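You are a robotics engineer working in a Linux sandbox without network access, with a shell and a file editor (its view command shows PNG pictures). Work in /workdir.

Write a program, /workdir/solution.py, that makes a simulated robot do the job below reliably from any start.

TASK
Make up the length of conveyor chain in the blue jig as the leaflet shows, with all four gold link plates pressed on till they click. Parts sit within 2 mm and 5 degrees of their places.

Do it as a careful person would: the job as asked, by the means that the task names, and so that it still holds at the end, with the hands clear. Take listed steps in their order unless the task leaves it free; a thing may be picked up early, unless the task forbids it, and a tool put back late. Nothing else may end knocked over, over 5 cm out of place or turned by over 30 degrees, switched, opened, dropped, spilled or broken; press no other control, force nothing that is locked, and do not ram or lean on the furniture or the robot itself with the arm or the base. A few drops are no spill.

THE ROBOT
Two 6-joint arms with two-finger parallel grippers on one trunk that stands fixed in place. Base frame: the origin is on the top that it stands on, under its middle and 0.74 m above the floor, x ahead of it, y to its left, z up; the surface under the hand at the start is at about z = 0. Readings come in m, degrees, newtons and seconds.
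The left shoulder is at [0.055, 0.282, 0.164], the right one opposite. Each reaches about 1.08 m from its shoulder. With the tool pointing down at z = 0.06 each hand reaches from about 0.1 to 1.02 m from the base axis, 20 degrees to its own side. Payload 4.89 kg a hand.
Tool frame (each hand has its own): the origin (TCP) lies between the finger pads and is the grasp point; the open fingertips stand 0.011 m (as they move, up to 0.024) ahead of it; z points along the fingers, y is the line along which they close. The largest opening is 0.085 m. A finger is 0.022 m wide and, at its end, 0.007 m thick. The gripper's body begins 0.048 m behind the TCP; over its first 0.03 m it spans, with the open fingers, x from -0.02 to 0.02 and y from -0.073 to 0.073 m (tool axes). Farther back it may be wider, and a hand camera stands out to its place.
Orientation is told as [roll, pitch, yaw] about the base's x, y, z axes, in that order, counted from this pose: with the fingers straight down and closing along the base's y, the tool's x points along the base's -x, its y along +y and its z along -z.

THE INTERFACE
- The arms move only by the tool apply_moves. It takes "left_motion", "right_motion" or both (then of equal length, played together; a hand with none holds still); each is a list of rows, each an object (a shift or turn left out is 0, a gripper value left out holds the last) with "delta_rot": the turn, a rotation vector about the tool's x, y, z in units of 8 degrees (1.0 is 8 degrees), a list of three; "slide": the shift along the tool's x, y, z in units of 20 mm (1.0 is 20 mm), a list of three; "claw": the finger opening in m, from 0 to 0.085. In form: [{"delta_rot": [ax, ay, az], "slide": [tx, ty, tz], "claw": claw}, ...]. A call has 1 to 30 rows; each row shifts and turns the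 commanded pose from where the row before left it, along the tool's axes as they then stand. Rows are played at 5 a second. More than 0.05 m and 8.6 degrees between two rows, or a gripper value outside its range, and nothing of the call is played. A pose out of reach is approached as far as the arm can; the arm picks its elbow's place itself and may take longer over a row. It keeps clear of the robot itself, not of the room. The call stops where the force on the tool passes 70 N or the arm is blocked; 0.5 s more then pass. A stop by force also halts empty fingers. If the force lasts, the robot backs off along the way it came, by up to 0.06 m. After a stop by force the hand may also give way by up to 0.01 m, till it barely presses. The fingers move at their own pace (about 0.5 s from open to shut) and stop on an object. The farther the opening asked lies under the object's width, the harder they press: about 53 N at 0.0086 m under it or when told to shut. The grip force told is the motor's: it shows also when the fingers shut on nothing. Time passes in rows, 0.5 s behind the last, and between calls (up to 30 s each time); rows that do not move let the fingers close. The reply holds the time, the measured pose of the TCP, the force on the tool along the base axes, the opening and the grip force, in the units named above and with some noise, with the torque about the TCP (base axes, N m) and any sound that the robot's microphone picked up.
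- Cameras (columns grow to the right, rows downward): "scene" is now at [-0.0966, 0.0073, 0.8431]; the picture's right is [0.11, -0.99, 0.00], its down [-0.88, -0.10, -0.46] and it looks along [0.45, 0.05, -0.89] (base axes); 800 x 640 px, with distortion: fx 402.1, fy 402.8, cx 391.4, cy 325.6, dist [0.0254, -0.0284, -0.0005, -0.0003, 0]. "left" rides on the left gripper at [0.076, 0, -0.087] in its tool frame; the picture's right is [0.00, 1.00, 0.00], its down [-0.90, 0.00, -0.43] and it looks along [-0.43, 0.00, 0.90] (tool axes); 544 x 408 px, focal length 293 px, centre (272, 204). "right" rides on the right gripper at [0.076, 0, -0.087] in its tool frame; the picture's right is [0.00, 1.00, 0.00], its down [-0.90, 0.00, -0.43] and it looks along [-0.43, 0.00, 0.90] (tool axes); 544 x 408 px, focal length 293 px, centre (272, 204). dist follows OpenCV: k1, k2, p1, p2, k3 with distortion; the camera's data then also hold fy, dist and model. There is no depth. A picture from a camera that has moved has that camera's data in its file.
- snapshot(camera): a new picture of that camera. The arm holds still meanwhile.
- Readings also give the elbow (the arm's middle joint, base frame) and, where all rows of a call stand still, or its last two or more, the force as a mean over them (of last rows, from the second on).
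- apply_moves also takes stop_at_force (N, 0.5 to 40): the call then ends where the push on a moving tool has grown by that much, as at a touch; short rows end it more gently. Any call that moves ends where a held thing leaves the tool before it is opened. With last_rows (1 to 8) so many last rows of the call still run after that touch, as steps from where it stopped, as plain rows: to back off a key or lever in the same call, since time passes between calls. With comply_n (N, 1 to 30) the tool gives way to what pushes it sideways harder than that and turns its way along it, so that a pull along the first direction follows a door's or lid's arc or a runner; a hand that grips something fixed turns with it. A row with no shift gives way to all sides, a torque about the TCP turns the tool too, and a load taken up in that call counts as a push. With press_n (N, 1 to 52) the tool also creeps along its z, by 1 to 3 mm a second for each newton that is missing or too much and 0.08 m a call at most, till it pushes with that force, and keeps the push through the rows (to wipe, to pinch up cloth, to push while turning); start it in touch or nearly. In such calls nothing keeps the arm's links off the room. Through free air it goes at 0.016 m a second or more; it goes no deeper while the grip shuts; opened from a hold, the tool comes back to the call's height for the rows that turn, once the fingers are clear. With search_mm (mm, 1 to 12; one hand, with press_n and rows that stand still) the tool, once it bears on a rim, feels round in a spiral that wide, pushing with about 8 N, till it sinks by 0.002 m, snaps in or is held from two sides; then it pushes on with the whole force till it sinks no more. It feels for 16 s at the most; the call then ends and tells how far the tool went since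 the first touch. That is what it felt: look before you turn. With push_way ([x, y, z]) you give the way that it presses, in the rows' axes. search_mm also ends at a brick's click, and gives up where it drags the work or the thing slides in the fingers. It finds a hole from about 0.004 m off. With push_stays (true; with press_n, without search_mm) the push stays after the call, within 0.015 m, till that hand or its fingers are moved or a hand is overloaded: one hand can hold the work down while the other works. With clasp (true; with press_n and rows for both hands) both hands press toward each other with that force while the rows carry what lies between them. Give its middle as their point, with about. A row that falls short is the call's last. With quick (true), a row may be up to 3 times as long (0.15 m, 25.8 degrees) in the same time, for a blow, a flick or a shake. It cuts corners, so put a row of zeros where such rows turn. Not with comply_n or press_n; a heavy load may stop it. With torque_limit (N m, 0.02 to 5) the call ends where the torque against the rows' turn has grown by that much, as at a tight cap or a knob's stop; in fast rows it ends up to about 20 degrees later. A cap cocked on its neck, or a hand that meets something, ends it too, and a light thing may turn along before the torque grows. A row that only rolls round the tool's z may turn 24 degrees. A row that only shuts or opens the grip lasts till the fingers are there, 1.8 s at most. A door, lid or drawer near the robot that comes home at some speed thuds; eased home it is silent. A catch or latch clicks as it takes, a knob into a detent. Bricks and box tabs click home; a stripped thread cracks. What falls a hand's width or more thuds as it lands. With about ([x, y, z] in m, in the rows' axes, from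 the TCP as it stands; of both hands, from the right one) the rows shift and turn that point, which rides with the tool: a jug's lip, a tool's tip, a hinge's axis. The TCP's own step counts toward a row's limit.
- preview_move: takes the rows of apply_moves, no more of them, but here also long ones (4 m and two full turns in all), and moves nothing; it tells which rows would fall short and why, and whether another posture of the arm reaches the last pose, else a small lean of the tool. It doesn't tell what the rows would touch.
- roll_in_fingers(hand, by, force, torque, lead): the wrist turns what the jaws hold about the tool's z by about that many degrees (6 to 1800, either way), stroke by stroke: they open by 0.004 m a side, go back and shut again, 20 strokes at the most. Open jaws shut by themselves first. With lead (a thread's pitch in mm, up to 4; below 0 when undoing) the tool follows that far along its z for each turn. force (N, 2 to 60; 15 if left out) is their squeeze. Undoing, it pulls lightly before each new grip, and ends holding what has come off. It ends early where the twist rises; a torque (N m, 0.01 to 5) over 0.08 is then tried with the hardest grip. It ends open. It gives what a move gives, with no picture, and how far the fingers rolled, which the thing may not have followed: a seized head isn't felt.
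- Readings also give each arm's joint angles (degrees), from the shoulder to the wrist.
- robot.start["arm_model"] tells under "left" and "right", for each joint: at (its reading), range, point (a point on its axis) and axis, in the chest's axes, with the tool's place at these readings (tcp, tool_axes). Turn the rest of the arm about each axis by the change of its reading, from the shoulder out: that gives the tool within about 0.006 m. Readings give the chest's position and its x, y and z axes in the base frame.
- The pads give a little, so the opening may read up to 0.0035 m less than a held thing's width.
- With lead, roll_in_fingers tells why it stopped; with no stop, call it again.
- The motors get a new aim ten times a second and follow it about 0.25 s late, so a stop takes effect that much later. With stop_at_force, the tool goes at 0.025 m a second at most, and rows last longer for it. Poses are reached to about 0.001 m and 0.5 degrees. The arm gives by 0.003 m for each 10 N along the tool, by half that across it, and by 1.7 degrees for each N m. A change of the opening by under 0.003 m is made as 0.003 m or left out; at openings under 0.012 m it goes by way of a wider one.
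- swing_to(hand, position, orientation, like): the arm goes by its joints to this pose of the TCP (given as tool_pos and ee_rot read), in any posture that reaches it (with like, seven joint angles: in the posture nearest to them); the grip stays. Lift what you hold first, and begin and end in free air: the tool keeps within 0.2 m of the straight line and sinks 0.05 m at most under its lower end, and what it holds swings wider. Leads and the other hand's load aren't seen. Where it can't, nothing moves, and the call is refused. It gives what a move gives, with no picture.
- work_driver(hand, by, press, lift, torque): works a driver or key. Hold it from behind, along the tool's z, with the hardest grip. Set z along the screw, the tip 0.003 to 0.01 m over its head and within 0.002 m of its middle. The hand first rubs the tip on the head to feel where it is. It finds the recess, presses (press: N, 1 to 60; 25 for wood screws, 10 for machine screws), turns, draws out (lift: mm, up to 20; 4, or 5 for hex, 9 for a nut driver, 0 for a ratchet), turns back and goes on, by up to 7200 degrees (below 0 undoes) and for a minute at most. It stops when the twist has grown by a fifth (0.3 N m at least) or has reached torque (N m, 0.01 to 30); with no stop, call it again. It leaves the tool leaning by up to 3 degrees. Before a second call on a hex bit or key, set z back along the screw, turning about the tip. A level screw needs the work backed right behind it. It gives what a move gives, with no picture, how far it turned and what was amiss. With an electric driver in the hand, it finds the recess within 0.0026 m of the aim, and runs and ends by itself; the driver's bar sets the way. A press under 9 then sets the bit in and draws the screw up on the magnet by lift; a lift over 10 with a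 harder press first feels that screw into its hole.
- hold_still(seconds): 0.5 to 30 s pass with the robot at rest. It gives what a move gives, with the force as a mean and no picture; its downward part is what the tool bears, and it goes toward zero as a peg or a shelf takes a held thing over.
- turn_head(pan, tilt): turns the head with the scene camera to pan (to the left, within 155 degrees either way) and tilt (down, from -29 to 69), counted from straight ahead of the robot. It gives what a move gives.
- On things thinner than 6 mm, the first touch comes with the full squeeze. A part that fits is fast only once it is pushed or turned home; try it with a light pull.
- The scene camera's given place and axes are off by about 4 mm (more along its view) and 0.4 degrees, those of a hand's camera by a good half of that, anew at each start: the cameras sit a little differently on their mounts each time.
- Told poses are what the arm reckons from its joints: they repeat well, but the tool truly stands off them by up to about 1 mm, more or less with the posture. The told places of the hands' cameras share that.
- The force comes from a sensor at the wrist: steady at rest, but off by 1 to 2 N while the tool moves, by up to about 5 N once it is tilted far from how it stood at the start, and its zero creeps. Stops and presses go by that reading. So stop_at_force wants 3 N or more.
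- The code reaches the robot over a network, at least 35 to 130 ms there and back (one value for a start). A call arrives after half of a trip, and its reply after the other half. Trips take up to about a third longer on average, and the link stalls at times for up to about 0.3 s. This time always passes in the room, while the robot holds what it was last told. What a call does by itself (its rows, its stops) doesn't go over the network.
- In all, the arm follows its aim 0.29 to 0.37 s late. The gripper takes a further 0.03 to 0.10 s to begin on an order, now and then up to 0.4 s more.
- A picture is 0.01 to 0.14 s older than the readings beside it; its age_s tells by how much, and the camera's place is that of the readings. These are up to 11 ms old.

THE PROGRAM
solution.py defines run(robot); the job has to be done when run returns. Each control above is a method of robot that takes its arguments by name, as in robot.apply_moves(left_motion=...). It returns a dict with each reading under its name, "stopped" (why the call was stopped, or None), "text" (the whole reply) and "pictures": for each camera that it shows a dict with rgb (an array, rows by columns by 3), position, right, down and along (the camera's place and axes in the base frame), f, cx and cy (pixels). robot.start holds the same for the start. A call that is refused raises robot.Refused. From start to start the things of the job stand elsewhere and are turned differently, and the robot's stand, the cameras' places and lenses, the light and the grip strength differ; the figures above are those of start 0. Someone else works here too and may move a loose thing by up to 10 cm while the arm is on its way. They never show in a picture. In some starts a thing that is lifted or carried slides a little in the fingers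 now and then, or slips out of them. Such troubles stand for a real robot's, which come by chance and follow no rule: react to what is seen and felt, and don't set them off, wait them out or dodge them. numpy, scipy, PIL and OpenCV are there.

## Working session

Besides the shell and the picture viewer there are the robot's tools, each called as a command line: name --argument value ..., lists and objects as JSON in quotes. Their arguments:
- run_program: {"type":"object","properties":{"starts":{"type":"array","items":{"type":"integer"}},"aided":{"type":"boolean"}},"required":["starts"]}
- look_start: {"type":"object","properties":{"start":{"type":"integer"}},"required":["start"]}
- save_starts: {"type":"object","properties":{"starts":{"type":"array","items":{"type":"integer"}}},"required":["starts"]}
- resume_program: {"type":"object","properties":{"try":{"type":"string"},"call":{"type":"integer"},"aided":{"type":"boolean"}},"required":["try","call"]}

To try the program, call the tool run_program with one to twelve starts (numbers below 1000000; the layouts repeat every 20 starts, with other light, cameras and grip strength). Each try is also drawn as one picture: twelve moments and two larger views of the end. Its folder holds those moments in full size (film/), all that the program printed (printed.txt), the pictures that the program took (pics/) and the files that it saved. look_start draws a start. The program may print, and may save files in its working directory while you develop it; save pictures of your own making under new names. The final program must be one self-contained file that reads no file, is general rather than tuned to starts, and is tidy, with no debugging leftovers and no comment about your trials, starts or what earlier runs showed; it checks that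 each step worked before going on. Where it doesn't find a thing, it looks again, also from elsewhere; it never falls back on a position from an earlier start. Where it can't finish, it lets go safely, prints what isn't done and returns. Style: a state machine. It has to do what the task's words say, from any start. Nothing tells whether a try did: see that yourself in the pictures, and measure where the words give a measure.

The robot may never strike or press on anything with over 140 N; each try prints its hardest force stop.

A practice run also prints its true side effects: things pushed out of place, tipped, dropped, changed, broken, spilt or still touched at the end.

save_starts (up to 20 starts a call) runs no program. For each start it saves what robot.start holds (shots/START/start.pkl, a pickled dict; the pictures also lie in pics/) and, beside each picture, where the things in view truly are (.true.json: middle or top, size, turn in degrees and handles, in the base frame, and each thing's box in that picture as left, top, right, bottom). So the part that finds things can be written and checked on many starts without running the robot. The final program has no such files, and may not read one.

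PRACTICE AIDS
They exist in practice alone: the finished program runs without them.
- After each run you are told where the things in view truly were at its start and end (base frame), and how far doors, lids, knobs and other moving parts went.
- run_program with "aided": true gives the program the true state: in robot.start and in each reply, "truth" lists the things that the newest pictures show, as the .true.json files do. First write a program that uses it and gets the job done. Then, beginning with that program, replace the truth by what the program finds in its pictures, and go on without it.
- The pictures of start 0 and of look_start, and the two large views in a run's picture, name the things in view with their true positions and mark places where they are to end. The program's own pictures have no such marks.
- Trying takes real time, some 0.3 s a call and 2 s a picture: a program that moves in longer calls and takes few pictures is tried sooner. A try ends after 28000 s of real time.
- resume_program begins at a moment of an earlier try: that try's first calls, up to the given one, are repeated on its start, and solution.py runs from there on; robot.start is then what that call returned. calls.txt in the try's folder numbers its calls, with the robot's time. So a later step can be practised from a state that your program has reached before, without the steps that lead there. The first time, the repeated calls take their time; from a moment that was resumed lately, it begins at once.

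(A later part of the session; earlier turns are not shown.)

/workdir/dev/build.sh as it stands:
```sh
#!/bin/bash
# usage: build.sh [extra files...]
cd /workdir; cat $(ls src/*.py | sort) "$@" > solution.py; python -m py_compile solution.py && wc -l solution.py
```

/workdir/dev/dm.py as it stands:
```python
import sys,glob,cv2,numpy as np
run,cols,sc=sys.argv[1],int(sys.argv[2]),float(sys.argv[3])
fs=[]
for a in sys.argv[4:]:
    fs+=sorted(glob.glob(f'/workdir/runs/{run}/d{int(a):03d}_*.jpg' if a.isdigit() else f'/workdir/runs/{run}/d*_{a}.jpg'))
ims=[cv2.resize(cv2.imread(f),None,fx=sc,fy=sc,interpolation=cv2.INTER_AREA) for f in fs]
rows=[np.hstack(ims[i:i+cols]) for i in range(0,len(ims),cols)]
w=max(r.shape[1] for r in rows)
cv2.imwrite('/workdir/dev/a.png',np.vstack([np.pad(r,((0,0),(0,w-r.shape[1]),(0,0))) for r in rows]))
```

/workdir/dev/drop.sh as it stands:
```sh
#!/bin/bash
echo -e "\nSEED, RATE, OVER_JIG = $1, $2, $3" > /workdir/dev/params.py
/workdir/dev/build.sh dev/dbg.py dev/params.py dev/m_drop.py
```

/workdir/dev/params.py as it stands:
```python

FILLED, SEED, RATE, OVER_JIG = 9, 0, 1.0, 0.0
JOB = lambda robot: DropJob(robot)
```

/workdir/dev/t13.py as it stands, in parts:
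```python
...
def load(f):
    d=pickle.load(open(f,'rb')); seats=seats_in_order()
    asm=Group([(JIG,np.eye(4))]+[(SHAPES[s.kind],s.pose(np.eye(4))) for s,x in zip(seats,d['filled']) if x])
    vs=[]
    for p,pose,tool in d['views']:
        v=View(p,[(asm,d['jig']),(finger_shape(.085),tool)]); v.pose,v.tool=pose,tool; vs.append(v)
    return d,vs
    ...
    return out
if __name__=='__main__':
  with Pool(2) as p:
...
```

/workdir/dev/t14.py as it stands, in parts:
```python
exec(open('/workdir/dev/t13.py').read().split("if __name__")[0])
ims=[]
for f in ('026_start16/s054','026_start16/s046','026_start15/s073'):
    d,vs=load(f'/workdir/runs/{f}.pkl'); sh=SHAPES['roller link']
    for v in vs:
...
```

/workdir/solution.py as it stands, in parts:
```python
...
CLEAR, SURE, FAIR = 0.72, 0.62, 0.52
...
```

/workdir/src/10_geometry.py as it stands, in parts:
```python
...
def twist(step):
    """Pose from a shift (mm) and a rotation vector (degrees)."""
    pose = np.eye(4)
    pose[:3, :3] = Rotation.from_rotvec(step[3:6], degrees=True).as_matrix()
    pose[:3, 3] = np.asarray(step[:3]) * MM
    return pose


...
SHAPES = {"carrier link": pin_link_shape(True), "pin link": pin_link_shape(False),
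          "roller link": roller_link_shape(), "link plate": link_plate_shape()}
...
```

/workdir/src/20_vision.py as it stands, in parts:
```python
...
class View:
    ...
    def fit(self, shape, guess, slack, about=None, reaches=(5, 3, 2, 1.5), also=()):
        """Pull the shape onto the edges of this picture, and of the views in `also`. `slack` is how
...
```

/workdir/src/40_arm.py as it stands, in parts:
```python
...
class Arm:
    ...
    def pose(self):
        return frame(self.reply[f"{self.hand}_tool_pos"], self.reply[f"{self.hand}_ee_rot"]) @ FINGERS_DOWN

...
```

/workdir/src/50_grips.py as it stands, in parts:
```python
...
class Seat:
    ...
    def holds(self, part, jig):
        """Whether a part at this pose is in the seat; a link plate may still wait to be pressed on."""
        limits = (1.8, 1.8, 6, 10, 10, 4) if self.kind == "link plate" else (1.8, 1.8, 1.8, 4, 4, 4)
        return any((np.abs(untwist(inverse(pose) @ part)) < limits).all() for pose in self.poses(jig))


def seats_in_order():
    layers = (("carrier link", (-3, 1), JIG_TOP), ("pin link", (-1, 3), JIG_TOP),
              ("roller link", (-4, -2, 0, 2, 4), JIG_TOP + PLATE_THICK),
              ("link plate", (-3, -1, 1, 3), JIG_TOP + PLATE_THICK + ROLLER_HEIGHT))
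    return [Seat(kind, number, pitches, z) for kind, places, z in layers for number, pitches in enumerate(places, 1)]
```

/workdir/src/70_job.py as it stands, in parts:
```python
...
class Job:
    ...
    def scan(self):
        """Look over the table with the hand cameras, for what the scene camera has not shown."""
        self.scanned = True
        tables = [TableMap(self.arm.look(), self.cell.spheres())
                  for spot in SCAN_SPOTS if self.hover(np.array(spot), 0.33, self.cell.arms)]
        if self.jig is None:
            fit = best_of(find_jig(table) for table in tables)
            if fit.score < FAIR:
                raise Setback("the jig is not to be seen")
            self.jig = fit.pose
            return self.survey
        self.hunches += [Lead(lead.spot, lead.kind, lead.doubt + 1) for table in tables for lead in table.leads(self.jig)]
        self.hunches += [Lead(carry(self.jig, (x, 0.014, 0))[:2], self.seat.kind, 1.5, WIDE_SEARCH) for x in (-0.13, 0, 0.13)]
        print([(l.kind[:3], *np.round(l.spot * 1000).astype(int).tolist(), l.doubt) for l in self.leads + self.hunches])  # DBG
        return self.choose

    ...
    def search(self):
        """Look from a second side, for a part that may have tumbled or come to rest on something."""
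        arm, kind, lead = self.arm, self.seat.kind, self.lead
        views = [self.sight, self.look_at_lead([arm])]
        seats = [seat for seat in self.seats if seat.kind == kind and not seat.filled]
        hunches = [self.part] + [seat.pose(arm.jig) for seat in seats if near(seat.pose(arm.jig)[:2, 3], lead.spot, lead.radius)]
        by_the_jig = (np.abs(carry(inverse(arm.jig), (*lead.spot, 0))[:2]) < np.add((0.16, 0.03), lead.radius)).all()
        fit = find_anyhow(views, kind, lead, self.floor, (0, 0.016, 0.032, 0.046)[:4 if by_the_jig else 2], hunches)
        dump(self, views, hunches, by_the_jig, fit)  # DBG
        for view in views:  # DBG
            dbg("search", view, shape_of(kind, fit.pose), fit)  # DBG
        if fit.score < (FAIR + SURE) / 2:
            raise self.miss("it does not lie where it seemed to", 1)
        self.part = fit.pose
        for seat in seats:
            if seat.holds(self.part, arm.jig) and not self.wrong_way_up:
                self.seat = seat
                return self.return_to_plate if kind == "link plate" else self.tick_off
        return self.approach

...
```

View /workdir/dev/a.png

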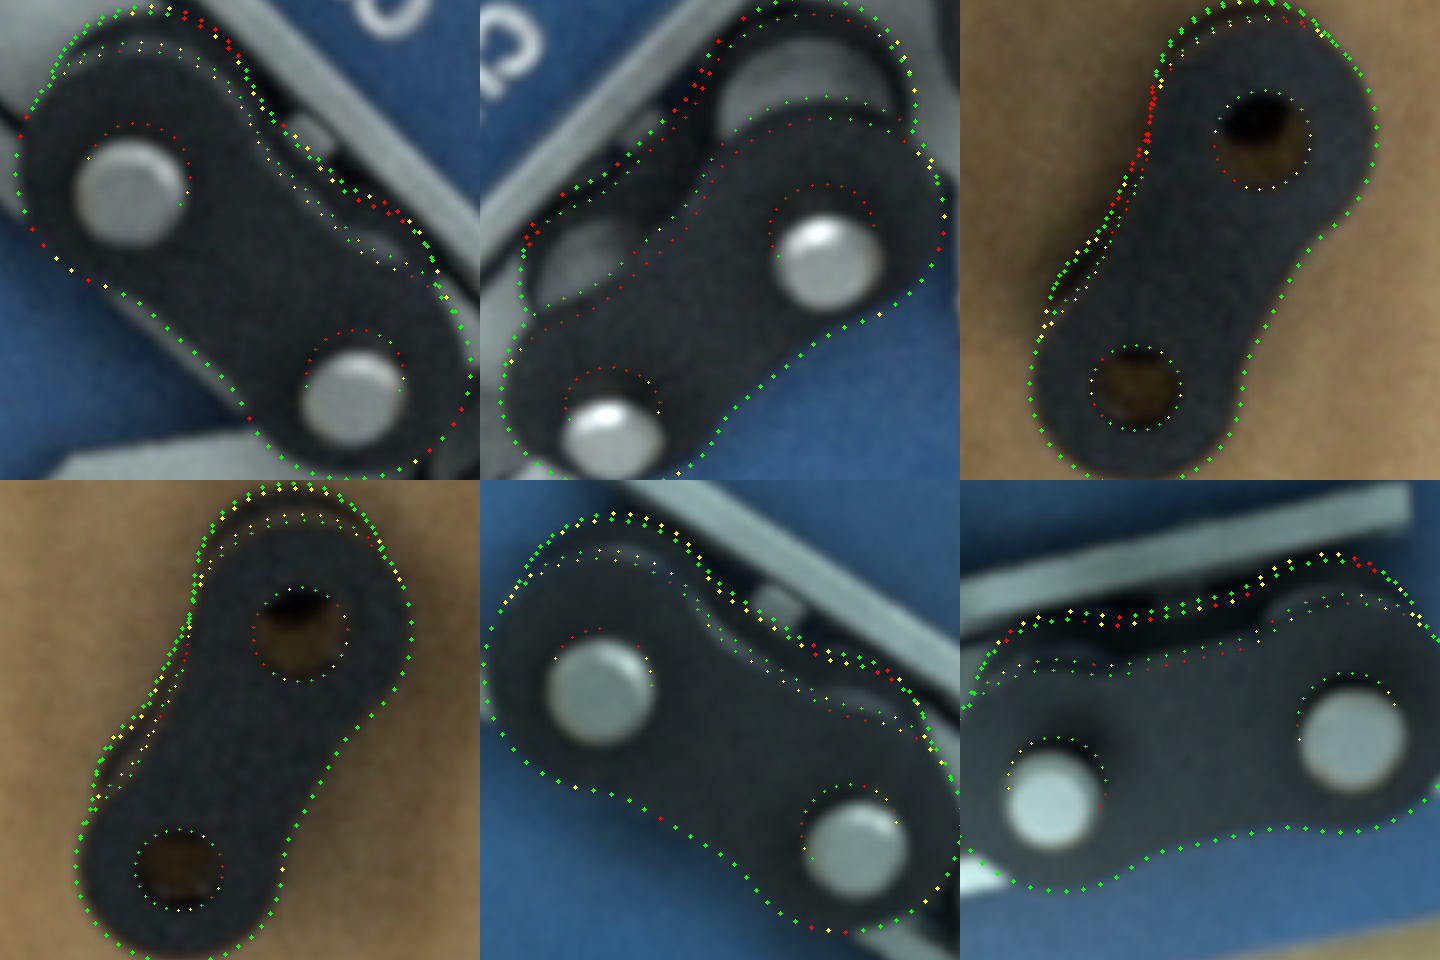

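```bash
cd /workdir; cat > dev/t15.py <<'EOF'
exec(open('/workdir/dev/t13.py').read().split("if __name__")[0])
for f in ('025_start12/s042','026_start16/s054','026_start16/s057','026_start15/s073','024_start14/s024','024_start14/s040'):
    d,vs=load(f'/workdir/runs/{f}.pkl'); k=d['kind']; sh=SHAPES[k]; seats=seats_in_order(); i=d['filled'].index(False); jig=d['jig']
    for v in vs:
        def at(seat,j=jig):
            x=v.fit(SHAPES[seat.kind],seat.pose(j),(1,1,1,1,1,2)); return f"{x.score:.2f}{'' if seat.holds(x.pose,j) else '!'}"
        print(f,'true',at(seats[i]),'empty',[at(s) for s in seats[i+1:i+3]],'off',[at(seats[i],jig@twist(t)) for t in ((0,0,-3,0,0,0),(0,0,-5,0,0,0),(0,0,-8,0,0,0),(3,0,0,0,0,0),(0,3,0,0,0,0))])
EOF
python dev/t15.py
```

```text
025_start12/s042 true 0.73 empty ['0.35', '0.00'] off ['0.67', '0.52', '0.36', '0.48', '0.38']
025_start12/s042 true 0.77 empty ['0.35', '0.51'] off ['0.36', '0.36', '0.40', '0.39', '0.77!']
026_start16/s054 true 0.60 empty ['0.30', '0.20'] off ['0.52', '0.45', '0.33', '0.37', '0.32']
026_start16/s054 true 0.66 empty ['0.31', '0.30'] off ['0.57', '0.37', '0.29', '0.63!', '0.22']
026_start16/s057 true 0.68 empty ['0.38', '0.44'] off ['0.61', '0.48', '0.30', '0.66!', '0.25']
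026_start16/s057 true 0.72 empty ['0.36', '0.46'] off ['0.74', '0.36', '0.25', '0.70', '0.38']
026_start15/s073 true 0.65 empty ['0.00', '0.00'] off ['0.63', '0.53', '0.38', '0.40', '0.44']
026_start15/s073 true 0.71 empty ['0.00', '0.30'] off ['0.66', '0.53', '0.35', '0.72!', '0.63']
024_start14/s024 true 0.75 empty ['0.42', '0.33'] off ['0.65', '0.58', '0.00', '0.76!', '0.72!']
024_start14/s024 true 0.89 empty ['0.47', '0.55'] off ['0.85', '0.68', '0.60', '0.87!', '0.24']
024_start14/s040 true 0.80 empty ['0.45'] off ['0.73', '0.54', '0.43', '0.81!', '0.79!']
024_start14/s040 true 0.86 empty ['0.38'] off ['0.83', '0.70', '0.50', '0.88!', '0.27']
```

```bash
cd /workdir; python - <<'EOF'
p='src/70_job.py'; s=open(p).read()
s=s.replace("if fit.score < (FAIR + SURE) / 2:","if fit.score < FAIR:")
open(p,'w').write(s)
EOF
for s in 21 23; do grep -B4 -A4 "does not lie" runs/026_start$s/log.txt | cut -c1-330; done; grep -h -B2 -A1 "  search \[" runs/02[56]*/log.txt | grep -v "^--" | cut -c1-150 | head -48
```

```text
[233.2] locate pin link 1
  #28 locate score 0.67 n 136 at [188.34 -58.64   1.34] yaw 100.6 tilt 0.0 
  #29 search score 0.49 n 138 at [188.84 -62.04   2.19] yaw 101.6 tilt 6.5 
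  #30 search score 0.49 n 138 at [188.84 -62.04   2.19] yaw 101.6 tilt 6.5 
pin link 1: it does not lie where it seemed to
[256.5] survey pin link 1
[('lin', 459, 63, 0), ('lin', 475, -54, 0), ('lin', 467, 5, 0), ('lin', 482, -111, 0), ('rol', 370, 411, 0), ('rol', 56, 242, 0), ('rol', 167, 186, 0), ('rol', 172, 81, 0), ('rol', 479, 148, 0), ('pin', 446, -241, 0), ('pin', 187, -64, 0)]
[134.6] locate pin link 1
  #31 locate score 0.80 n 136 at [ 443.72 -238.17    0.16] yaw 77.6 tilt 0.0 
[273.8] locate roller link 1
  #35 locate score 0.18 n 219 at [247.4   38.52  -0.02] yaw 102.0 tilt 0.0 
  #36 search score 0.21 n 237 at [233.62  -4.02  14.83] yaw -89.5 tilt 89.2 
  #37 search score 0.21 n 237 at [233.62  -4.02  14.83] yaw -89.5 tilt 89.2 
roller link 1: it does not lie where it seemed to
[291.9] survey roller link 1
[('lin', 476, -46, 0), ('lin', 461, 69, 0), ('lin', 453, 127, 0), ('lin', 469, 11, 0), ('rol', 267, 329, 0), ('rol', 456, 222, 0), ('rol', 220, 71, 0), ('rol', 312, 199, 0), ('rol', 359, 275, 0)]
[195.7] locate roller link 1
  #38 locate score 0.82 n 210 at [217.19  70.04  -0.06] yaw 20.1 tilt 0.0 
  mouth [-0.52 -0.55  0.15  0.09  0.14] down [-0.54  0.77  3.63] [ 0.9 -0.2  1. ]
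  ! 121.0 [] stopped in row 2 (right hand): it sank and bears again, or is held from two sides; the commanded pose is now the measured one [310.1  36.
  search [-0.52 -0.14  0.53  0.45 -1.01 -0.06] [ 0.  -0.4  0.5]
  #15 seat score 0.90 n 277 at [309.99 -59.99   0.53] yaw -90.1 tilt 0.0 
  mouth [-0.31 -0.31  0.06  0.12  0.02] down [-1.13 -0.13  3.33] [0.2 0.1 0.9]
  ! 127.7 [] stopped in row 2 (right hand): it sank and bears again, or is held from two sides; the commanded pose is now the measured one [308.7 134.
  search [ 0.83  0.   -0.17  0.06 -0.08  0.52] [0.1 0.6 0.7]
  #15 seat score 0.87 n 304 at [309.01  39.93  -0.11] yaw -90.1 tilt 0.1 
  mouth [ 0.33 -0.31 -0.13  0.11 -0.24] down [ 0.29 -0.25  3.6 ] [ 0.6 -1.   1.2]
  ! 264.8 [] stopped in row 2 (left hand): it sank and bears again, or is held from two sides; the commanded pose is now the measured one [309.8  73.3
  search [0.03 0.31 0.62 0.07 1.31 0.66] [ 0.6 -1.   0.8]
  #29 seat score 0.85 n 733 at [309.86  39.93  -0.84] yaw -89.9 tilt 0.1 
  mouth [-0.63 -0.21 -0.14 -0.07 -0.06] down [-0.7  -0.38  3.32] [ 0.2 -0.7  0.1]
  ! 138.7 [] stopped in row 2 (left hand): it sank and bears again, or is held from two sides; the commanded pose is now the measured one [260.1  86.1
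  search [-0.44 -0.6   0.21 -0.14 -0.47  0.24] [ 0.5 -0.5 -0.2]
  #15 seat score 0.92 n 283 at [259.94 -10.19   0.2 ] yaw -90.2 tilt 0.1 
  mouth [ 0.11 -0.14  0.03 -0.12 -0.09] down [0.37 0.05 2.78] [0.3 0.1 1. ]
  ! 271.7 [] stopped in row 2 (right hand): it sank and bears again, or is held from two sides; the commanded pose is now the measured one [ 261.1 -10
  search [-0.3  -0.23  0.09  0.62  0.99  1.21] [-0.6  0.1  0.4]
  #33 seat score 0.77 n 619 at [259.7   -9.66  -0.02] yaw -90.1 tilt 0.2 
  mouth [ 0.75 -0.63  0.07  0.15 -0.21] down [0.58 0.05 3.66] [-1.5  0.9  0.3]
  ! 258.7 [] stopped in row 2 (right hand): it sank and bears again, or is held from two sides; the commanded pose is now the measured one [ 258.9 -20
  search [-0.96  0.44  0.07 -0.63 -0.15 -0.01] [-1.1  0.8  0.7]
  #33 seat score 0.74 n 578 at [ 259.86 -109.08   -0.39] yaw -90.0 tilt 0.3 
  mouth [ 0.67  0.16  0.05 -0.23 -0.05] down [0.5  0.28 3.53] [ 0.1 -0.3  0.3]
  ! 174.6 [] stopped in row 2 (left hand): it sank and bears again, or is held from two sides; the commanded pose is now the measured one [312.1 -92.5
  search [ 0.38  0.13 -0.17 -0.65  0.17  0.25] [0.1 0.3 0.1]
  #21 seat score 0.87 n 515 at [311.23 -60.2    0.22] yaw -90.1 tilt 0.1 
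  mouth [ 0.61 -0.43 -0.03 -0.26  0.08] down [ 0.81 -0.62  3.96] [0.3 0.5 0.6]
  ! 182.3 [] stopped in row 2 (left hand): it sank and bears again, or is held from two sides; the commanded pose is now the measured one [308.8 134.2
  search [ 0.76 -0.44  0.89 -0.35  0.93  0.39] [-0.2  0.2  0.9]
  #20 seat score 0.55 n 271 at [308.91  39.97   1.5 ] yaw -90.6 tilt 0.5 
  mouth [ 0.2   0.51  0.21 -0.22  0.  ] down [0.45 0.57 5.01] [0.5 0.6 0.9]
  ! 227.7 [] stopped in row 2 (left hand): it sank and bears again, or is held from two sides; the commanded pose is now the measured one [309.1   7.2
  search [-0.14  0.73  1.85 -0.22  1.37  0.62] [0.2 0.  0.8]
  #26 seat score 0.66 n 512 at [308.92  40.84   2.42] yaw -90.6 tilt 0.4 
  mouth [ 0.43  0.31  0.24 -0.2   0.09] down [0.8  0.23 2.95] [-0.3  0.3  0.6]
  ! 164.2 [] stopped in row 2 (right hand): it sank and bears again, or is held from two sides; the commanded pose is now the measured one [309.9 -92.
  search [ 0.35 -0.34  0.25 -0.36  1.1   0.18] [0.4 0.1 0.7]
  #21 seat score 0.84 n 520 at [309.51 -59.8    0.68] yaw -90.1 tilt 0.1 
  mouth [ 0.11 -0.27  0.1  -0.    0.2 ] down [ 0.34 -0.36  3.18] [ 0.5 -0.6  0.8]
  ! 200.8 [] stopped in row 2 (right hand): it sank and bears again, or is held from two sides; the commanded pose is now the measured one [309.9 -26.
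  search [0.3  0.29 0.29 0.3  1.3  0.51] [ 0.1 -0.6  1.1]
  #27 seat score 0.83 n 764 at [309.6  -60.03   0.72] yaw -90.2 tilt 0.2 
  mouth [ 0.51  0.75  0.11 -0.17  0.03] down [0.54 0.15 3.93] [ 0.6 -0.3  0. ]
  ! 295.8 [] stopped in row 2 (left hand): it sank and bears again, or is held from two sides; the commanded pose is now the measured one [309.  -56.2
  search [-1.36 -0.43  1.33  0.24 -0.79 -0.27] [0.  0.4 0.6]
  #38 seat score 0.47 n 597 at [309.16  41.22   3.12] yaw -90.8 tilt 0.2 
```

```bash
cd /workdir; for f in runs/017*/log.txt runs/02[56]*/log.txt; do grep -B2 -A9 "^LOST" $f | grep -E "LOST|locate score|search score|left the tool;" | grep -v "^  !" | cut -c1-100 | sed "s#^#${f:5:11} #"; done; ls runs/025_start8
```

```text
025_start12 link plate 2: stopped in row 4 (right hand): the held thing left the tool; the commanded pose is now
025_start12 LOST at [449.9 -56.6  85.6] 558.9
025_start12   #74 locate score 0.98 n 116 at [450.49 -57.17  14.49] yaw 3.2 tilt 0.0 
025_start8/ roller link 3: stopped in row 6 (right hand): the held thing left the tool; the commanded pose is no
025_start8/ LOST at [256.8  93.1  90. ] 346.2
025_start8/   #49 locate score 0.87 n 208 at [195.6  134.45  -1.03] yaw 88.3 tilt 0.0 
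025_start9/ pin link 2: stopped in row 5 (left hand): the held thing left the tool; the commanded pose is now th
025_start9/ LOST at [ 401.1 -248.6  106.4] 288.2
025_start9/   #33 locate score 0.83 n 136 at [ 401.83 -247.95    0.32] yaw 101.9 tilt 0.0 
026_start40 roller link 1: stopped in row 5 (left hand): the held thing left the tool; the commanded pose is now
026_start40 LOST at [215.7 150.4  91. ] 319.7
026_start40   #42 locate score 0.82 n 204 at [216.31 150.2   -0.23] yaw 6.8 tilt 0.0 
026_start40 link plate 1: stopped in row 7 (right hand): the held thing left the tool; the commanded pose is now
026_start40 LOST at [395.6 148.8  87.8] 561.7
026_start40   #74 locate score 0.97 n 116 at [424.47 151.15  -0.22] yaw 30.0 tilt 0.0 
calls.txt
d001_jig.jpg
d002_jig.jpg
d003_jig.jpg
d004_jig.jpg
d005_jig.jpg
d006_jig.jpg
d007_jig.jpg
d008_jig.jpg
d009_jig.jpg
d010_jig.jpg
d011_locate.jpg
d012_approach.jpg
d013_held.jpg
d014_seat.jpg
d015_seat.jpg
d016_placed.jpg
d017_locate.jpg
d018_approach.jpg
d019_held.jpg
d020_seat.jpg
d021_seat.jpg
d022_placed.jpg
d023_locate.jpg
d024_approach.jpg
d025_held.jpg
d026_seat.jpg
d027_seat.jpg
d028_placed.jpg
d029_locate.jpg
d030_approach.jpg
d031_held.jpg
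d032_seat.jpg
d033_seat.jpg
d034_placed.jpg
d035_locate.jpg
d036_approach.jpg
d037_held.jpg
d038_seat.jpg
d039_seat.jpg
d040_placed.jpg
d041_locate.jpg
d042_approach.jpg
d043_held.jpg
d044_seat.jpg
d045_seat.jpg
d046_placed.jpg
d047_locate.jpg
d048_approach.jpg
d049_locate.jpg
d050_approach.jpg
d051_held.jpg
d052_seat.jpg
d053_seat.jpg
d054_placed.jpg
d055_locate.jpg
d056_approach.jpg
d057_held.jpg
d058_seat.jpg
d059_seat.jpg
d060_placed.jpg
d061_locate.jpg
d062_approach.jpg
d063_held.jpg
d064_seat.jpg
d065_seat.jpg
d066_placed.jpg
d067_locate.jpg
d068_approach.jpg
d069_held.jpg
d070_seat.jpg
d071_locate.jpg
d072_approach.jpg
d073_held.jpg
d074_seat.jpg
d075_locate.jpg
d076_approach.jpg
d077_held.jpg
d078_seat.jpg
d079_locate.jpg
d080_approach.jpg
d081_held.jpg
d082_seat.jpg
film
film.png
log.txt
pics
printed.txt
solution.py
```

```bash
cd /workdir; dev/drop.sh 1 0.35 1.0
```

```text
1830 solution.py
```

run_program --starts '[1,6,11,15]' --aided true

```text
start 1: the program ran to its end; ended at 752 s after 441 calls; force stops 0; side effects: none; picture: runs/027_start1/film.png
truly, at the start (base frame, m): roller link middle [0.37, 0.408, 0.014], turned 118.0 degrees; roller link middle [0.167, 0.185, 0.014], turned 86.0 degrees; roller link middle [0.172, 0.081, 0.014], turned 139.0 degrees; roller link middle [0.057, 0.242, 0.014], turned -32.0 degrees; roller link middle [0.475, 0.146, 0.014], turned 179.0 degrees; carrier link middle [0.224, -0.318, 0.02], turned -155.0 degrees; pin link middle [0.189, -0.061, 0.02], turned 101.0 degrees; carrier link middle [0.36, -0.378, 0.02], turned -86.0 degrees; pin link middle [0.445, -0.237, 0.02], turned -102.0 degrees; link plate middle [0.456, 0.064, 0.016], turned 7.0 degrees; link plate middle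 [0.464, 0.007, 0.016], turned 7.0 degrees; link plate middle [0.471, -0.051, 0.016], turned 7.0 degrees; link plate middle [0.478, -0.108, 0.016], turned 7.0 degrees; leaflet middle [0.695, 0.122, 0.133], turned -85.0 degrees; plate rest middle [0.467, -0.022, 0.007], turned -83.0 degrees
truly, at the end (base frame, m): roller link middle [0.37, 0.408, 0.014], turned 118.0 degrees; roller link middle [0.167, 0.185, 0.014], turned 86.0 degrees; roller link middle [0.172, 0.081, 0.014], turned 139.0 degrees; roller link middle [0.057, 0.242, 0.014], turned -32.0 degrees; roller link middle [0.475, 0.146, 0.014], turned 179.0 degrees; carrier link middle [0.333, 0.135, 0.032], turned -90.0 degrees; pin link middle [0.477, 0.317, 0.009], turned 89.0 degrees; carrier link middle [0.333, 0.008, 0.032], turned -90.0 degrees; pin link middle [0.445, -0.237, 0.02], turned -102.0 degrees; link plate middle [0.456, 0.064, 0.016], turned 7.0 degrees; link plate middle [0.464, 0.007, 0.016], turned 7.0 degrees; link plate middle [0.471, -0.051, 0.016], turned 7.0 degrees; link plate middle [0.478, -0.108, 0.016], turned 7.0 degrees
Not done: pin link 1, pin link 2, roller link 1, roller link 2, roller link 3, r

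start 6: the program ran to its end; ended at 926 s after 561 calls; force stops 0; side effects: none; picture: runs/027_start6/film.png
truly, at the start (base frame, m): roller link middle [0.415, 0.251, 0.014], turned 5.0 degrees; roller link middle [0.317, 0.293, 0.014], turned -26.0 degrees; roller link middle [0.602, 0.339, 0.014], turned 35.0 degrees; roller link middle [0.464, 0.364, 0.014], turned 135.0 degrees; carrier link middle [0.191, 0.049, 0.02], turned -31.0 degrees; pin link middle [0.411, -0.329, 0.02], turned -95.0 degrees; carrier link middle [0.438, -0.21, 0.02], turned -62.0 degrees; pin link middle [0.375, -0.429, 0.02], turned -156.0 degrees; link plate middle [0.502, 0.081, 0.016], turned -8.0 degrees; link plate middle [0.495, 0.023, 0.016], turned -8.0 degrees; link plate middle [0.487, -0.034, 0.016], turned -8.0 degrees; link plate middle [0.479, -0.092, 0.016], turned -8.0 degrees; leaflet middle [0.671, -0.009, 0.133], turned -94.0 degrees; plate rest middle [0.491, -0.006, 0.007], turned -98.0 degrees
truly, at the end (base frame, m): roller link middle [0.311, 0.103, 0.03], turned 90.0 degrees; roller link middle [0.31, 0.167, 0.03], turned 90.0 degrees; roller link middle [0.31, -0.087, 0.03], turned 90.0 degrees; roller link middle [0.311, -0.024, 0.03], turned 90.0 degrees; roller link middle [0.311, 0.04, 0.03], turned 90.0 degrees; carrier link middle [0.333, 0.135, 0.032], turned -90.0 degrees; pin link middle [0.311, 0.072, 0.032], turned -90.0 degrees; carrier link middle [0.333, 0.008, 0.032], turned -90.0 degrees; pin link middle [0.311, -0.055, 0.032], turned -90.0 degrees; link plate middle [0.31, 0.135, 0.047], turned 90.0 degrees; link plate middle [0.311, 0.072, 0.047], turned 90.0 degrees; link plate middle [0.311, 0.008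, 0.047], turned 90.0 degrees; link plate middle [0.311, -0.055, 0.047], turned 90.0 degrees
roller link 4: it is no longer where it was
The chain is made up, with all four plates clicked on.

start 11: the program ran to its end; ended at 1020 s after 576 calls; force stops 0; side effects: none; picture: runs/027_start11/film.png
truly, at the start (base frame, m): roller link middle [0.284, 0.181, 0.014], turned 64.0 degrees; roller link middle [0.13, -0.039, 0.014], turned -137.0 degrees; roller link middle [0.443, 0.074, 0.014], turned 127.0 degrees; roller link middle [0.09, 0.145, 0.014], turned -16.0 degrees; roller link middle [0.324, 0.339, 0.014], turned -46.0 degrees; carrier link middle [0.145, -0.219, 0.02], turned -105.0 degrees; carrier link middle [0.376, -0.274, 0.02], turned 95.0 degrees; pin link middle [0.436, -0.377, 0.02], turned 118.0 degrees; link plate middle [0.442, -0.022, 0.016], turned -5.0 degrees; link plate middle [0.437, -0.079, 0.016], turned -5.0 degrees; link plate middle [0.432, -0.137, 0.016], turned -5.0 degrees; link plate middle [0.427, -0.195, 0.016], turned -5.0 degrees; leaflet middle [0.638, -0.02, 0.133], turned -84.0 degrees; plate rest middle [0.435, -0.108, 0.007], turned -95.0 degrees
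truly, at the end (base frame, m): roller link middle [0.26, 0.067, 0.03], turned 90.0 degrees; roller link middle [0.26, 0.003, 0.03], turned -89.0 degrees; roller link middle [0.26, -0.123, 0.03], turned 91.0 degrees; roller link middle [0.26, -0.06, 0.03], turned -90.0 degrees; roller link middle [0.26, -0.187, 0.03], turned -91.0 degrees; carrier link middle [0.283, 0.035, 0.032], turned -90.0 degrees; pin link middle [0.261, -0.155, 0.032], turned -90.0 degrees; carrier link middle [0.283, -0.092, 0.032], turned -90.0 degrees; pin link middle [0.26, -0.029, 0.032], turned 90.0 degrees; link plate middle [0.26, 0.035, 0.047], turned -90.0 degrees; link plate middle [0.26, -0.029, 0.047], turned -90.0 degrees; link plate middle [0.261, -0.092, 0.047], turned -90.0 degrees; link plate middle [0.261, -0.155, 0.047], turned 90.0 degrees
The chain is made up, with all four plates clicked on.

start 15: the program ran to its end; ended at 1397 s after 516 calls; force stops 0; side effects: none; picture: runs/027_start15/film.png
truly, at the start (base frame, m): roller link middle [0.291, 0.233, 0.014], turned 142.0 degrees; roller link middle [0.116, 0.24, 0.014], turned -58.0 degrees; roller link middle [0.397, 0.158, 0.014], turned -24.0 degrees; roller link middle [0.389, 0.338, 0.014], turned 8.0 degrees; roller link middle [0.366, 0.228, 0.014], turned 118.0 degrees; carrier link middle [0.349, -0.297, 0.02], turned 156.0 degrees; pin link middle [0.193, -0.253, 0.02], turned -80.0 degrees; carrier link middle [0.468, -0.249, 0.02], turned -144.0 degrees; pin link middle [0.376, -0.188, 0.02], turned 67.0 degrees; link plate middle [0.405, 0.077, 0.016], turned 0.0 degrees; link plate middle [0.405, 0.019, 0.016], turned 0.0 degrees; link plate middle [0.405, -0.039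, 0.016], turned 0.0 degrees; link plate middle [0.405, -0.097, 0.016], turned 0.0 degrees; leaflet middle [0.631, 0.056, 0.133], turned -95.0 degrees; plate rest middle [0.405, -0.01, 0.007], turned -90.0 degrees
truly, at the end (base frame, m): roller link middle [0.291, 0.233, 0.014], turned 142.0 degrees; roller link middle [0.116, 0.24, 0.014], turned -58.0 degrees; roller link middle [0.397, 0.158, 0.014], turned -24.0 degrees; roller link middle [0.389, 0.338, 0.014], turned 8.0 degrees; roller link middle [0.366, 0.228, 0.014], turned 118.0 degrees; carrier link middle [0.283, 0.085, 0.032], turned -90.0 degrees; pin link middle [0.193, -0.253, 0.02], turned -80.0 degrees; carrier link middle [0.279, -0.385, 0.031], turned -45.0 degrees; pin link middle [0.376, -0.188, 0.02], turned 67.0 degrees; link plate middle [0.405, 0.077, 0.016], turned 0.0 degrees; link plate middle [0.405, 0.019, 0.016], turned 0.0 degrees; link plate middle [0.405, -0.039, 0.016], turned 0.0 degrees; link plate middle [0.405, -0.097, 0.016], turned 0.0 degrees
it seemed to
carrier link 1: it does not lie where it seemed to
carrier link 1: it does not lie where it seemed to
carrier link 1: it does not lie where it seemed to
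carrier link 1: it does not lie where it seemed to
carrier link 2: it does not lie where it seemed to
carrier link 2: it does not lie where it seemed to
carrier link 2: it does not lie where it seemed to
carrier link 2: it does not lie where it seemed to
carrier link 2: it is no longer where it was
carrier link 2: it does not lie where it seemed to
carrier link 2: it does not lie where it seemed to
carrier link 2: the fingers met something on the way down
carrier link 2: the fingers did not get hold of it
carrier link 2: no hand has room to take it
carrier link 2: the fingers stopped short of it
carrier link 2: it does not lie where it seemed to
Not done: carrier link 2, pin link 1, pin link 2, roller link 1, roller link 2,
```

```bash
cd /workdir; sed -n '/DROP pin link 1/,$p' runs/027_start1/log.txt | grep -vE "^\[\(" | cut -c1-170 | awk '!/search score/ || (n++%2==0)' | head -70
```

```text
  DROP pin link 1 [-127.8   10.6   62. ] 0
pin link 1: test drop
LOST at [319.4 168.8 102.5] 226.6
[226.6] survey pin link 1
[128.9] locate pin link 1
  #25 locate score 0.32 n 85 at [371.4  205.94   0.28] yaw 101.9 tilt 0.0 
  truth [([0.386, 0.203, 0.014], 93.0, 122)] fit mid [385.99 202.87  14.31]
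  #26 search score 0.91 n 157 at [369.01 202.05  24.86] yaw 92.7 tilt 121.8 
  grip 20.5 right 0.0413 10 (array([0.46, 0.32, 0.01]), 102, 10)
  #28 approach score 0.77 n 172 at [368.49 201.83  24.65] yaw 92.7 tilt 122.1 [-0.2  -0.45 -0.35  0.31 -0.05  0.02]
  gripped 0.0417 37.8 [ 0.14 -0.02 -1.91  0.35  0.13 -0.23]
  landed [ 0.59  0.3  -1.56  0.13 -0.09 -0.2 ] [ 0.2 -0.6  1.3]
[287.0] locate pin link 1
  #29 locate score 0.39 n 118 at [470.85 314.4    0.27] yaw 89.2 tilt 0.0 
  truth [([0.477, 0.316, 0.009], 90.0, 102)] fit mid [477.07 315.5    8.69]
  #30 search score 0.86 n 174 at [457.5  315.38  12.77] yaw 90.3 tilt 101.8 
  grip 20.1 right 0.0413 2 (array([0.46, 0.32, 0.01]), 102, 2)
  #32 approach score 0.76 n 172 at [456.92 315.59  12.84] yaw 90.3 tilt 101.9 [ 0.21 -0.05 -0.57  0.08 -0.07  0.01]
  gripped 0.0417 37.1 [-0.34  0.75 -0.61  0.19 -0.14  0.06]
  landed [-0.73 -0.36 -0.01 -0.01 -0.02  0.17] [ 0.5 -1.   0.7]
[327.4] locate pin link 1
  #33 locate score 0.38 n 120 at [486.9  314.72   0.28] yaw 89.7 tilt 0.0 
  truth [([0.477, 0.316, 0.009], 89.0, 102)] fit mid [476.77 316.45   9.37]
  #34 search score 0.87 n 174 at [457.21 316.59  13.53] yaw 89.6 tilt 102.0 
  grip 20.1 right 0.0413 2 (array([0.46, 0.32, 0.01]), 102, 2)
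  #36 approach score 0.92 n 148 at [457.31 316.26  13.5 ] yaw 89.7 tilt 101.9 [-0.34 -0.01  0.11 -0.08  0.11  0.1 ]
  gripped 0.0417 37.6 [ 0.16 -0.   -0.05 -0.02 -0.01 -0.25]
  landed [ 0.1   0.14 -0.36 -0.13 -0.1   0.01] [0.8 0.2 1. ]
[361.2] locate pin link 1
  #37 locate score 0.44 n 138 at [477.23 316.12   0.25] yaw 95.1 tilt 0.0 
  truth [([0.477, 0.316, 0.009], 90.0, 102)] fit mid [477.42 316.08   9.33]
  #38 search score 0.86 n 174 at [457.85 316.15  13.46] yaw 89.8 tilt 101.9 
  grip 20.1 right 0.0413 2 (array([0.46, 0.32, 0.01]), 102, 2)
  #40 approach score 0.77 n 173 at [457.69 316.07  13.4 ] yaw 89.8 tilt 102.1 [-0.08 -0.1  -0.15  0.21 -0.02  0.05]
  gripped 0.0417 37.9 [ 0.42 -0.19 -0.11 -0.07 -0.07 -0.3 ]
  landed [ 0.45 -0.7  -0.39 -0.1  -0.19 -0.1 ] [ 0.2 -0.2  0.9]
[394.6] locate pin link 1
  #41 locate score 0.43 n 120 at [487.58 315.07   0.25] yaw 87.9 tilt 0.0 
  truth [([0.477, 0.317, 0.009], 90.0, 102)] fit mid [477.24 316.72   9.51]
  #42 search score 0.88 n 174 at [457.67 316.68  13.62] yaw 90.1 tilt 101.8 
  grip 20.1 right 0.0413 2 (array([0.46, 0.32, 0.01]), 102, 2)
  #44 approach score 0.92 n 148 at [457.54 316.34  13.46] yaw 90.1 tilt 101.8 [-0.35 -0.18 -0.1  -0.08  0.07 -0.03]
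  gripped 0.0417 37.0 [ 0.33 -0.54 -0.45 -0.22 -0.16 -0.07]
  landed [ 0.23  0.62 -0.48 -0.   -0.14  0.05] [ 0.  -0.4  0.5]
[428.1] locate pin link 1
  #45 locate score 0.47 n 138 at [476.79 315.99   0.25] yaw 94.9 tilt 0.0 
  truth [([0.477, 0.316, 0.009], 90.0, 102)] fit mid [476.32 316.35   9.32]
  #46 search score 0.87 n 174 at [456.75 316.42  13.46] yaw 89.8 tilt 102.0 
  grip 20.1 right 0.0413 2 (array([0.46, 0.32, 0.01]), 102, 2)
  #48 approach score 0.78 n 172 at [456.82 316.4   13.41] yaw 89.9 tilt 102.0 [-0.01 -0.04  0.08  0.08  0.06 -0.01]
  gripped 0.0417 37.6 [ 0.72  0.06 -0.15  0.02  0.03 -0.23]
  landed [-0.38  0.61 -0.18  0.01  0.05  0.02] [0.3 0.  1.7]
[462.8] locate pin link 1
  #49 locate score 0.42 n 120 at [478.22 312.13   0.27] yaw 119.7 tilt 0.0 
  truth [([0.476, 0.316, 0.009], 90.0, 102)] fit mid [475.92 315.65   9.32]
  #50 search score 0.85 n 162 at [456.36 315.69  13.51] yaw 89.9 tilt 102.1 
  grip 20.1 right 0.0413 2 (array([0.46, 0.32, 0.01]), 102, 2)
  #52 approach score 0.79 n 173 at [456.44 315.87  13.51] yaw 89.9 tilt 102.3 [0.17 0.01 0.07 0.15 0.03 0.02]
  gripped 0.0417 37.4 [-0.54 -0.25 -0.47 -0.05  0.16 -0.2 ]
  landed [-0.93 -0.06 -0.43 -0.12  0.01 -0.1 ] [ 0.4 -0.6  2. ]
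[502.3] locate pin link 1
  #53 locate score 0.38 n 120 at [487.09 314.52   0.23] yaw 90.1 tilt 0.0 
  truth [([0.476, 0.316, 0.009], 90.0, 102)] fit mid [476.2  316.02   9.2 ]
  #54 search score 0.86 n 167 at [456.62 315.95  13.3 ] yaw 90.2 tilt 101.9 
  grip 20.1 right 0.0413 2 (array([0.46, 0.32, 0.01]), 102, 2)
  #56 approach score 0.94 n 148 at [456.56 315.88  13.32] yaw 90.3 tilt 101.7 [-0.07  0.   -0.06 -0.18  0.16  0.04]
  gripped 0.0417 37.9 [ 0.06 -0.16  0.25 -0.04 -0.48  0.13]
  landed [-0.45 -0.3  -0.49 -0.09 -0.11  0.3 ] [-0.6 -1.1  1.8]
[538.5] locate pin link 1
  #57 locate score 0.55 n 136 at [478.23 315.79   0.29] yaw 88.2 tilt 0.0 
```

```bash
cd /workdir; sed -n '/DROP/,$p' runs/027_start15/log.txt | grep -vE "^\[\(|survey|\] locate" | cut -c1-150 | awk '!/search score/ || (n++%2==0)' | head -100
```

```text
  DROP carrier link 1 [77.04 46.39 62.  ] 0
carrier link 1: test drop
LOST at [307.3 -87.2 104.6] 133.8
  #13 locate score 0.31 n 190 at [ 354.46 -200.71    0.18] yaw -10.1 tilt 0.0 
  truth [([0.319, -0.18, 0.011], -57.0, 145)] fit mid [ 358.15 -186.82   19.48]
  #14 search score 0.32 n 200 at [ 380.68 -189.99   -0.58] yaw 82.0 tilt 0.1 
carrier link 1: it does not lie where it seemed to
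  #16 locate score 0.31 n 188 at [383.66 -42.87   0.23] yaw -46.4 tilt 0.0 
  truth [([0.319, -0.18, 0.011], -57.0, 145)] fit mid [360.61 -55.95  46.51]
  #17 search score 0.42 n 224 at [349.61 -34.12  28.54] yaw 144.5 tilt 55.2 
carrier link 1: it does not lie where it seemed to
  #19 locate score 0.39 n 182 at [ 379.2  -190.49   -0.02] yaw 53.4 tilt 0.0 
  truth [([0.319, -0.18, 0.011], -57.0, 145)] fit mid [ 360.71 -176.87   20.45]
  #20 search score 0.37 n 181 at [ 379.16 -190.27    0.43] yaw 54.2 tilt 0.2 
carrier link 1: it does not lie where it seemed to
  #22 locate score 0.32 n 194 at [ 366.59 -166.53    0.  ] yaw 163.4 tilt 0.0 
  truth [([0.319, -0.18, 0.011], -57.0, 145)] fit mid [277.18 -47.33  20.25]
  #23 search score 0.42 n 206 at [261.82 -69.84  33.59] yaw -158.5 tilt 118.9 
carrier link 1: it does not lie where it seemed to
  #25 locate score 0.42 n 210 at [ 381.8  -190.24    0.16] yaw 85.8 tilt 0.0 
  truth [([0.319, -0.18, 0.011], -57.0, 145)] fit mid [ 359.09 -188.85   20.79]
  #26 search score 0.42 n 202 at [ 381.71 -190.46    0.65] yaw 85.9 tilt 0.4 
carrier link 1: it does not lie where it seemed to
  #28 locate score 0.83 n 207 at [ 358.38 -276.91    0.24] yaw 155.4 tilt 0.0 
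  grip 0.1 right 0.0413 0 None
  #29 approach score 0.88 n 211 at [ 358.46 -277.02    0.22] yaw 155.4 tilt 0.0 [-0.12  0.07 -0.01  0.    0.   -0.05]
  gripped 0.0416 49.3 [-0.21 -0.19  0.52  0.07 -0.1   0.16]
  #30 held score 0.91 n 182 at [262.32  85.35  62.2 ] yaw -90.5 tilt 0.4 [ 0.14  0.37  0.19  0.24 -0.07  0.12]
  #31 seat score 0.86 n 275 at [260.39 -10.2    0.33] yaw -90.2 tilt 0.0 
  seat off [-0.07  0.03  0.23  0.03  0.05 -0.04]
  mouth [-0.41  0.34 -0.11 -0.08 -0.27] down [-0.55  0.33  3.15] [ 0.6 -0.9  1.3]
  ! 478.2 [] stopped in row 2 (right hand): it sank and bears again, or is held from two sides; the commanded pose is now the measured one [260.8  84.
  search [ 0.77  0.31 -0.55 -0.01 -0.18  0.23] [-0.1 -0.9  0.7]
  #32 seat score 0.83 n 299 at [260.28 -10.41   0.07] yaw -90.1 tilt 0.1 
  seat off [ 0.14 -0.21 -0.01  0.12  0.06  0.03]
  #33 placed score 0.89 n 206 at [261.04  84.3   12.41] yaw -90.0 tilt 0.1 [ 0.54  0.56  0.3  -0.12  0.09  0.15]
  #34 locate score 0.43 n 187 at [ 378.16 -189.61    0.21] yaw 73.8 tilt 0.0 
  truth [([0.319, -0.18, 0.011], -57.0, 145)] fit mid [ 356.11 -183.     20.41]
  #35 search score 0.37 n 197 at [ 377.95 -189.54    0.4 ] yaw 73.3 tilt 0.1 
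carrier link 2: it does not lie where it seemed to
  #37 locate score 0.41 n 187 at [ 373.15 -187.51    0.21] yaw 55.0 tilt 0.0 
  truth [([0.319, -0.18, 0.011], -57.0, 145)] fit mid [ 355.37 -179.35   20.77]
  #38 search score 0.47 n 192 at [ 375.95 -188.86    0.61] yaw 65.4 tilt 0.4 
carrier link 2: it does not lie where it seemed to
  #40 locate score 0.32 n 194 at [ 196.36 -251.66    0.03] yaw 113.2 tilt 0.0 
  truth [] fit mid [ 188.14 -216.04   22.33]
  #41 search score 0.24 n 261 at [ 212.32 -198.12   26.2 ] yaw -16.1 tilt 101.9 
carrier link 2: it does not lie where it seemed to
  #43 locate score 0.23 n 177 at [548.31 -55.66   0.01] yaw 132.7 tilt 0.0 
  truth [] fit mid [530.92 -70.73  55.12]
  #44 search score 0.28 n 270 at [547.02 -92.97  68.02] yaw 78.5 tilt 89.7 
carrier link 2: it does not lie where it seemed to
  #46 locate score 0.27 n 189 at [ 539.21 -126.09    0.05] yaw -35.5 tilt 0.0 
  truth [] fit mid [563.74 -77.8   55.08]
  #47 search score 0.83 n 187 at [544.34 -66.95  75.72] yaw -95.8 tilt 89.1 
  grip 21.7 right 0.0568 23 (array([ 0.54, -0.31,  0.06]), 89, 23)
  #49 approach score 0.28 n 255 at [547.7  -64.45  75.73] yaw -95.0 tilt 88.6 [-2.59 -1.05  3.1   0.85 -0.78  0.01]
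carrier link 2: it is no longer where it was
  #50 locate score 0.23 n 215 at [576.74 248.7    0.  ] yaw 133.9 tilt 0.0 
  truth [] fit mid [593.53 224.48  32.82]
  #51 search score 0.32 n 218 at [576.34 242.79  49.84] yaw -59.4 tilt 107.0 
carrier link 2: it does not lie where it seemed to
  #53 locate score 0.11 n 71 at [247.51 -12.19   0.  ] yaw 159.9 tilt 0.0 
  truth [([0.283, 0.085, 0.032], -90.0, 0)] fit mid [230.3    1.64  35.33]
  #54 search score 0.40 n 222 at [249.78  20.58  21.85] yaw -88.8 tilt 89.8 
carrier link 2: it does not lie where it seemed to
  #56 locate score 0.16 n 44 at [ 290.31 -164.12    0.05] yaw -24.7 tilt 0.0 
  truth [([0.319, -0.18, 0.011], -57.0, 145)] fit mid [ 318.12 -180.12   12.01]
  #57 search score 0.83 n 226 at [ 329.86 -182.08   39.92] yaw -57.4 tilt 144.8 
  grip 21.3 right 0.0568 16 (array([ 0.44, -0.32,  0.04]), 145, 16)
  #59 approach score 0.94 n 189 at [ 330.57 -182.84   39.81] yaw -57.5 tilt 144.7 [ 1.01 -0.26 -0.04  0.08  0.03  0.12]
  gripped 0.0564 49.6 [ 0.01 -0.4  -0.57  0.21  0.01 -0.08]
  landed [ 1.23 -0.75 -1.13  0.07  0.02  0.09] [ 0.6 -0.4  2.3]
  #60 locate score 0.29 n 210 at [ 447.41 -306.68    0.22] yaw 128.2 tilt 0.0 
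  truth [([0.436, -0.318, 0.006], -55.0, 146)] fit mid [ 436.11 -318.91    6.14]
  #61 search score 0.77 n 203 at [ 442.58 -314.35   35.42] yaw -55.3 tilt 146.4 
  grip 13.4 left 0.0568 58 (array([ 0.3 , -0.37,  0.01]), 102, 54)
  #63 approach score 0.83 n 157 at [ 442.6  -313.77   35.6 ] yaw -55.1 tilt 146.7 [-0.46 -0.39  0.05 -0.33 -0.26 -0.05]
  gripped 0.0564 49.3 [ 0.02  0.17  0.03 -0.02 -0.3   0.02]
  landed [ 0.54 -0.01 -0.19 -0.08 -0.19  0.06] [ 2.5 -0.4 -0.4]
  #64 locate score 0.30 n 189 at [ 287.46 -374.74   -0.  ] yaw 131.2 tilt 0.0 
  truth [([0.278, -0.384, 0.031], -45.0, 102)] fit mid [ 277.84 -383.95   31.9 ]
  #65 search score 0.52 n 236 at [ 295.1 -366.9   13.7] yaw -45.3 tilt 101.9 
  grip 20.1 left 0.0413 2 (array([ 0.3 , -0.37,  0.01]), 102, 2)
  #67 approach score 0.81 n 211 at [ 295.31 -366.64   13.48] yaw -45.3 tilt 101.7 [-0.05 -0.28 -0.28 -0.19 -0.05 -0.2 ]
carrier link 2: the fingers met something on the way down
  #68 locate score 0.26 n 216 at [ 295.82 -370.51   -0.  ] yaw 131.1 tilt 0.0 
  truth [([0.278, -0.384, 0.031], -45.0, 102)] fit mid [ 277.76 -384.     31.49]
  #69 search score 0.76 n 228 at [ 295.   -366.93   13.29] yaw -45.3 tilt 101.9 
  grip 20.6 left 0.0568 2 (array([ 0.44, -0.32,  0.01]), 102, 2)
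  #71 approach score 0.68 n 264 at [ 294.99 -366.89   13.29] yaw -45.2 tilt 102.1 [-0.04 -0.   -0.01  0.25  0.09  0.02]
  gripped 0.0605 48.6 [ 0.38 -0.33 -1.48  0.04  0.33 -0.02]
carrier link 2: the fingers did not get hold of it
  #72 locate score 0.20 n 209 at [ 319.67 -430.83   -0.05] yaw -70.1 tilt 0.0 
  truth [([0.278, -0.384, 0.031], -45.0, 102)] fit mid [ 278.44 -384.31   31.15]
  #73 search score 0.74 n 279 at [ 295.78 -367.25   13.02] yaw -45.4 tilt 102.1 
carrier link 2: no hand has room to take it
  #75 locate score 0.24 n 211 at [ 279.5  -332.93    0.23] yaw -179.9 tilt 0.0 
  truth [([0.278, -0.384, 0.031], -45.0, 102)] fit mid [ 277.19 -381.35   28.04]
  #76 search score 0.73 n 283 at [ 294.42 -364.38    9.73] yaw -45.0 tilt 101.6 
```

```bash
cd /workdir; python dev/dm.py 027_start15 4 0.8 47 48 57 58 65 67 71 73; ls runs/027_start15/pics | grep scene.png | head -5 | tr '\n' ' '
```

```text
000_scene.png 011_scene.png 085_scene.png 101_scene.png 117_scene.png 
```

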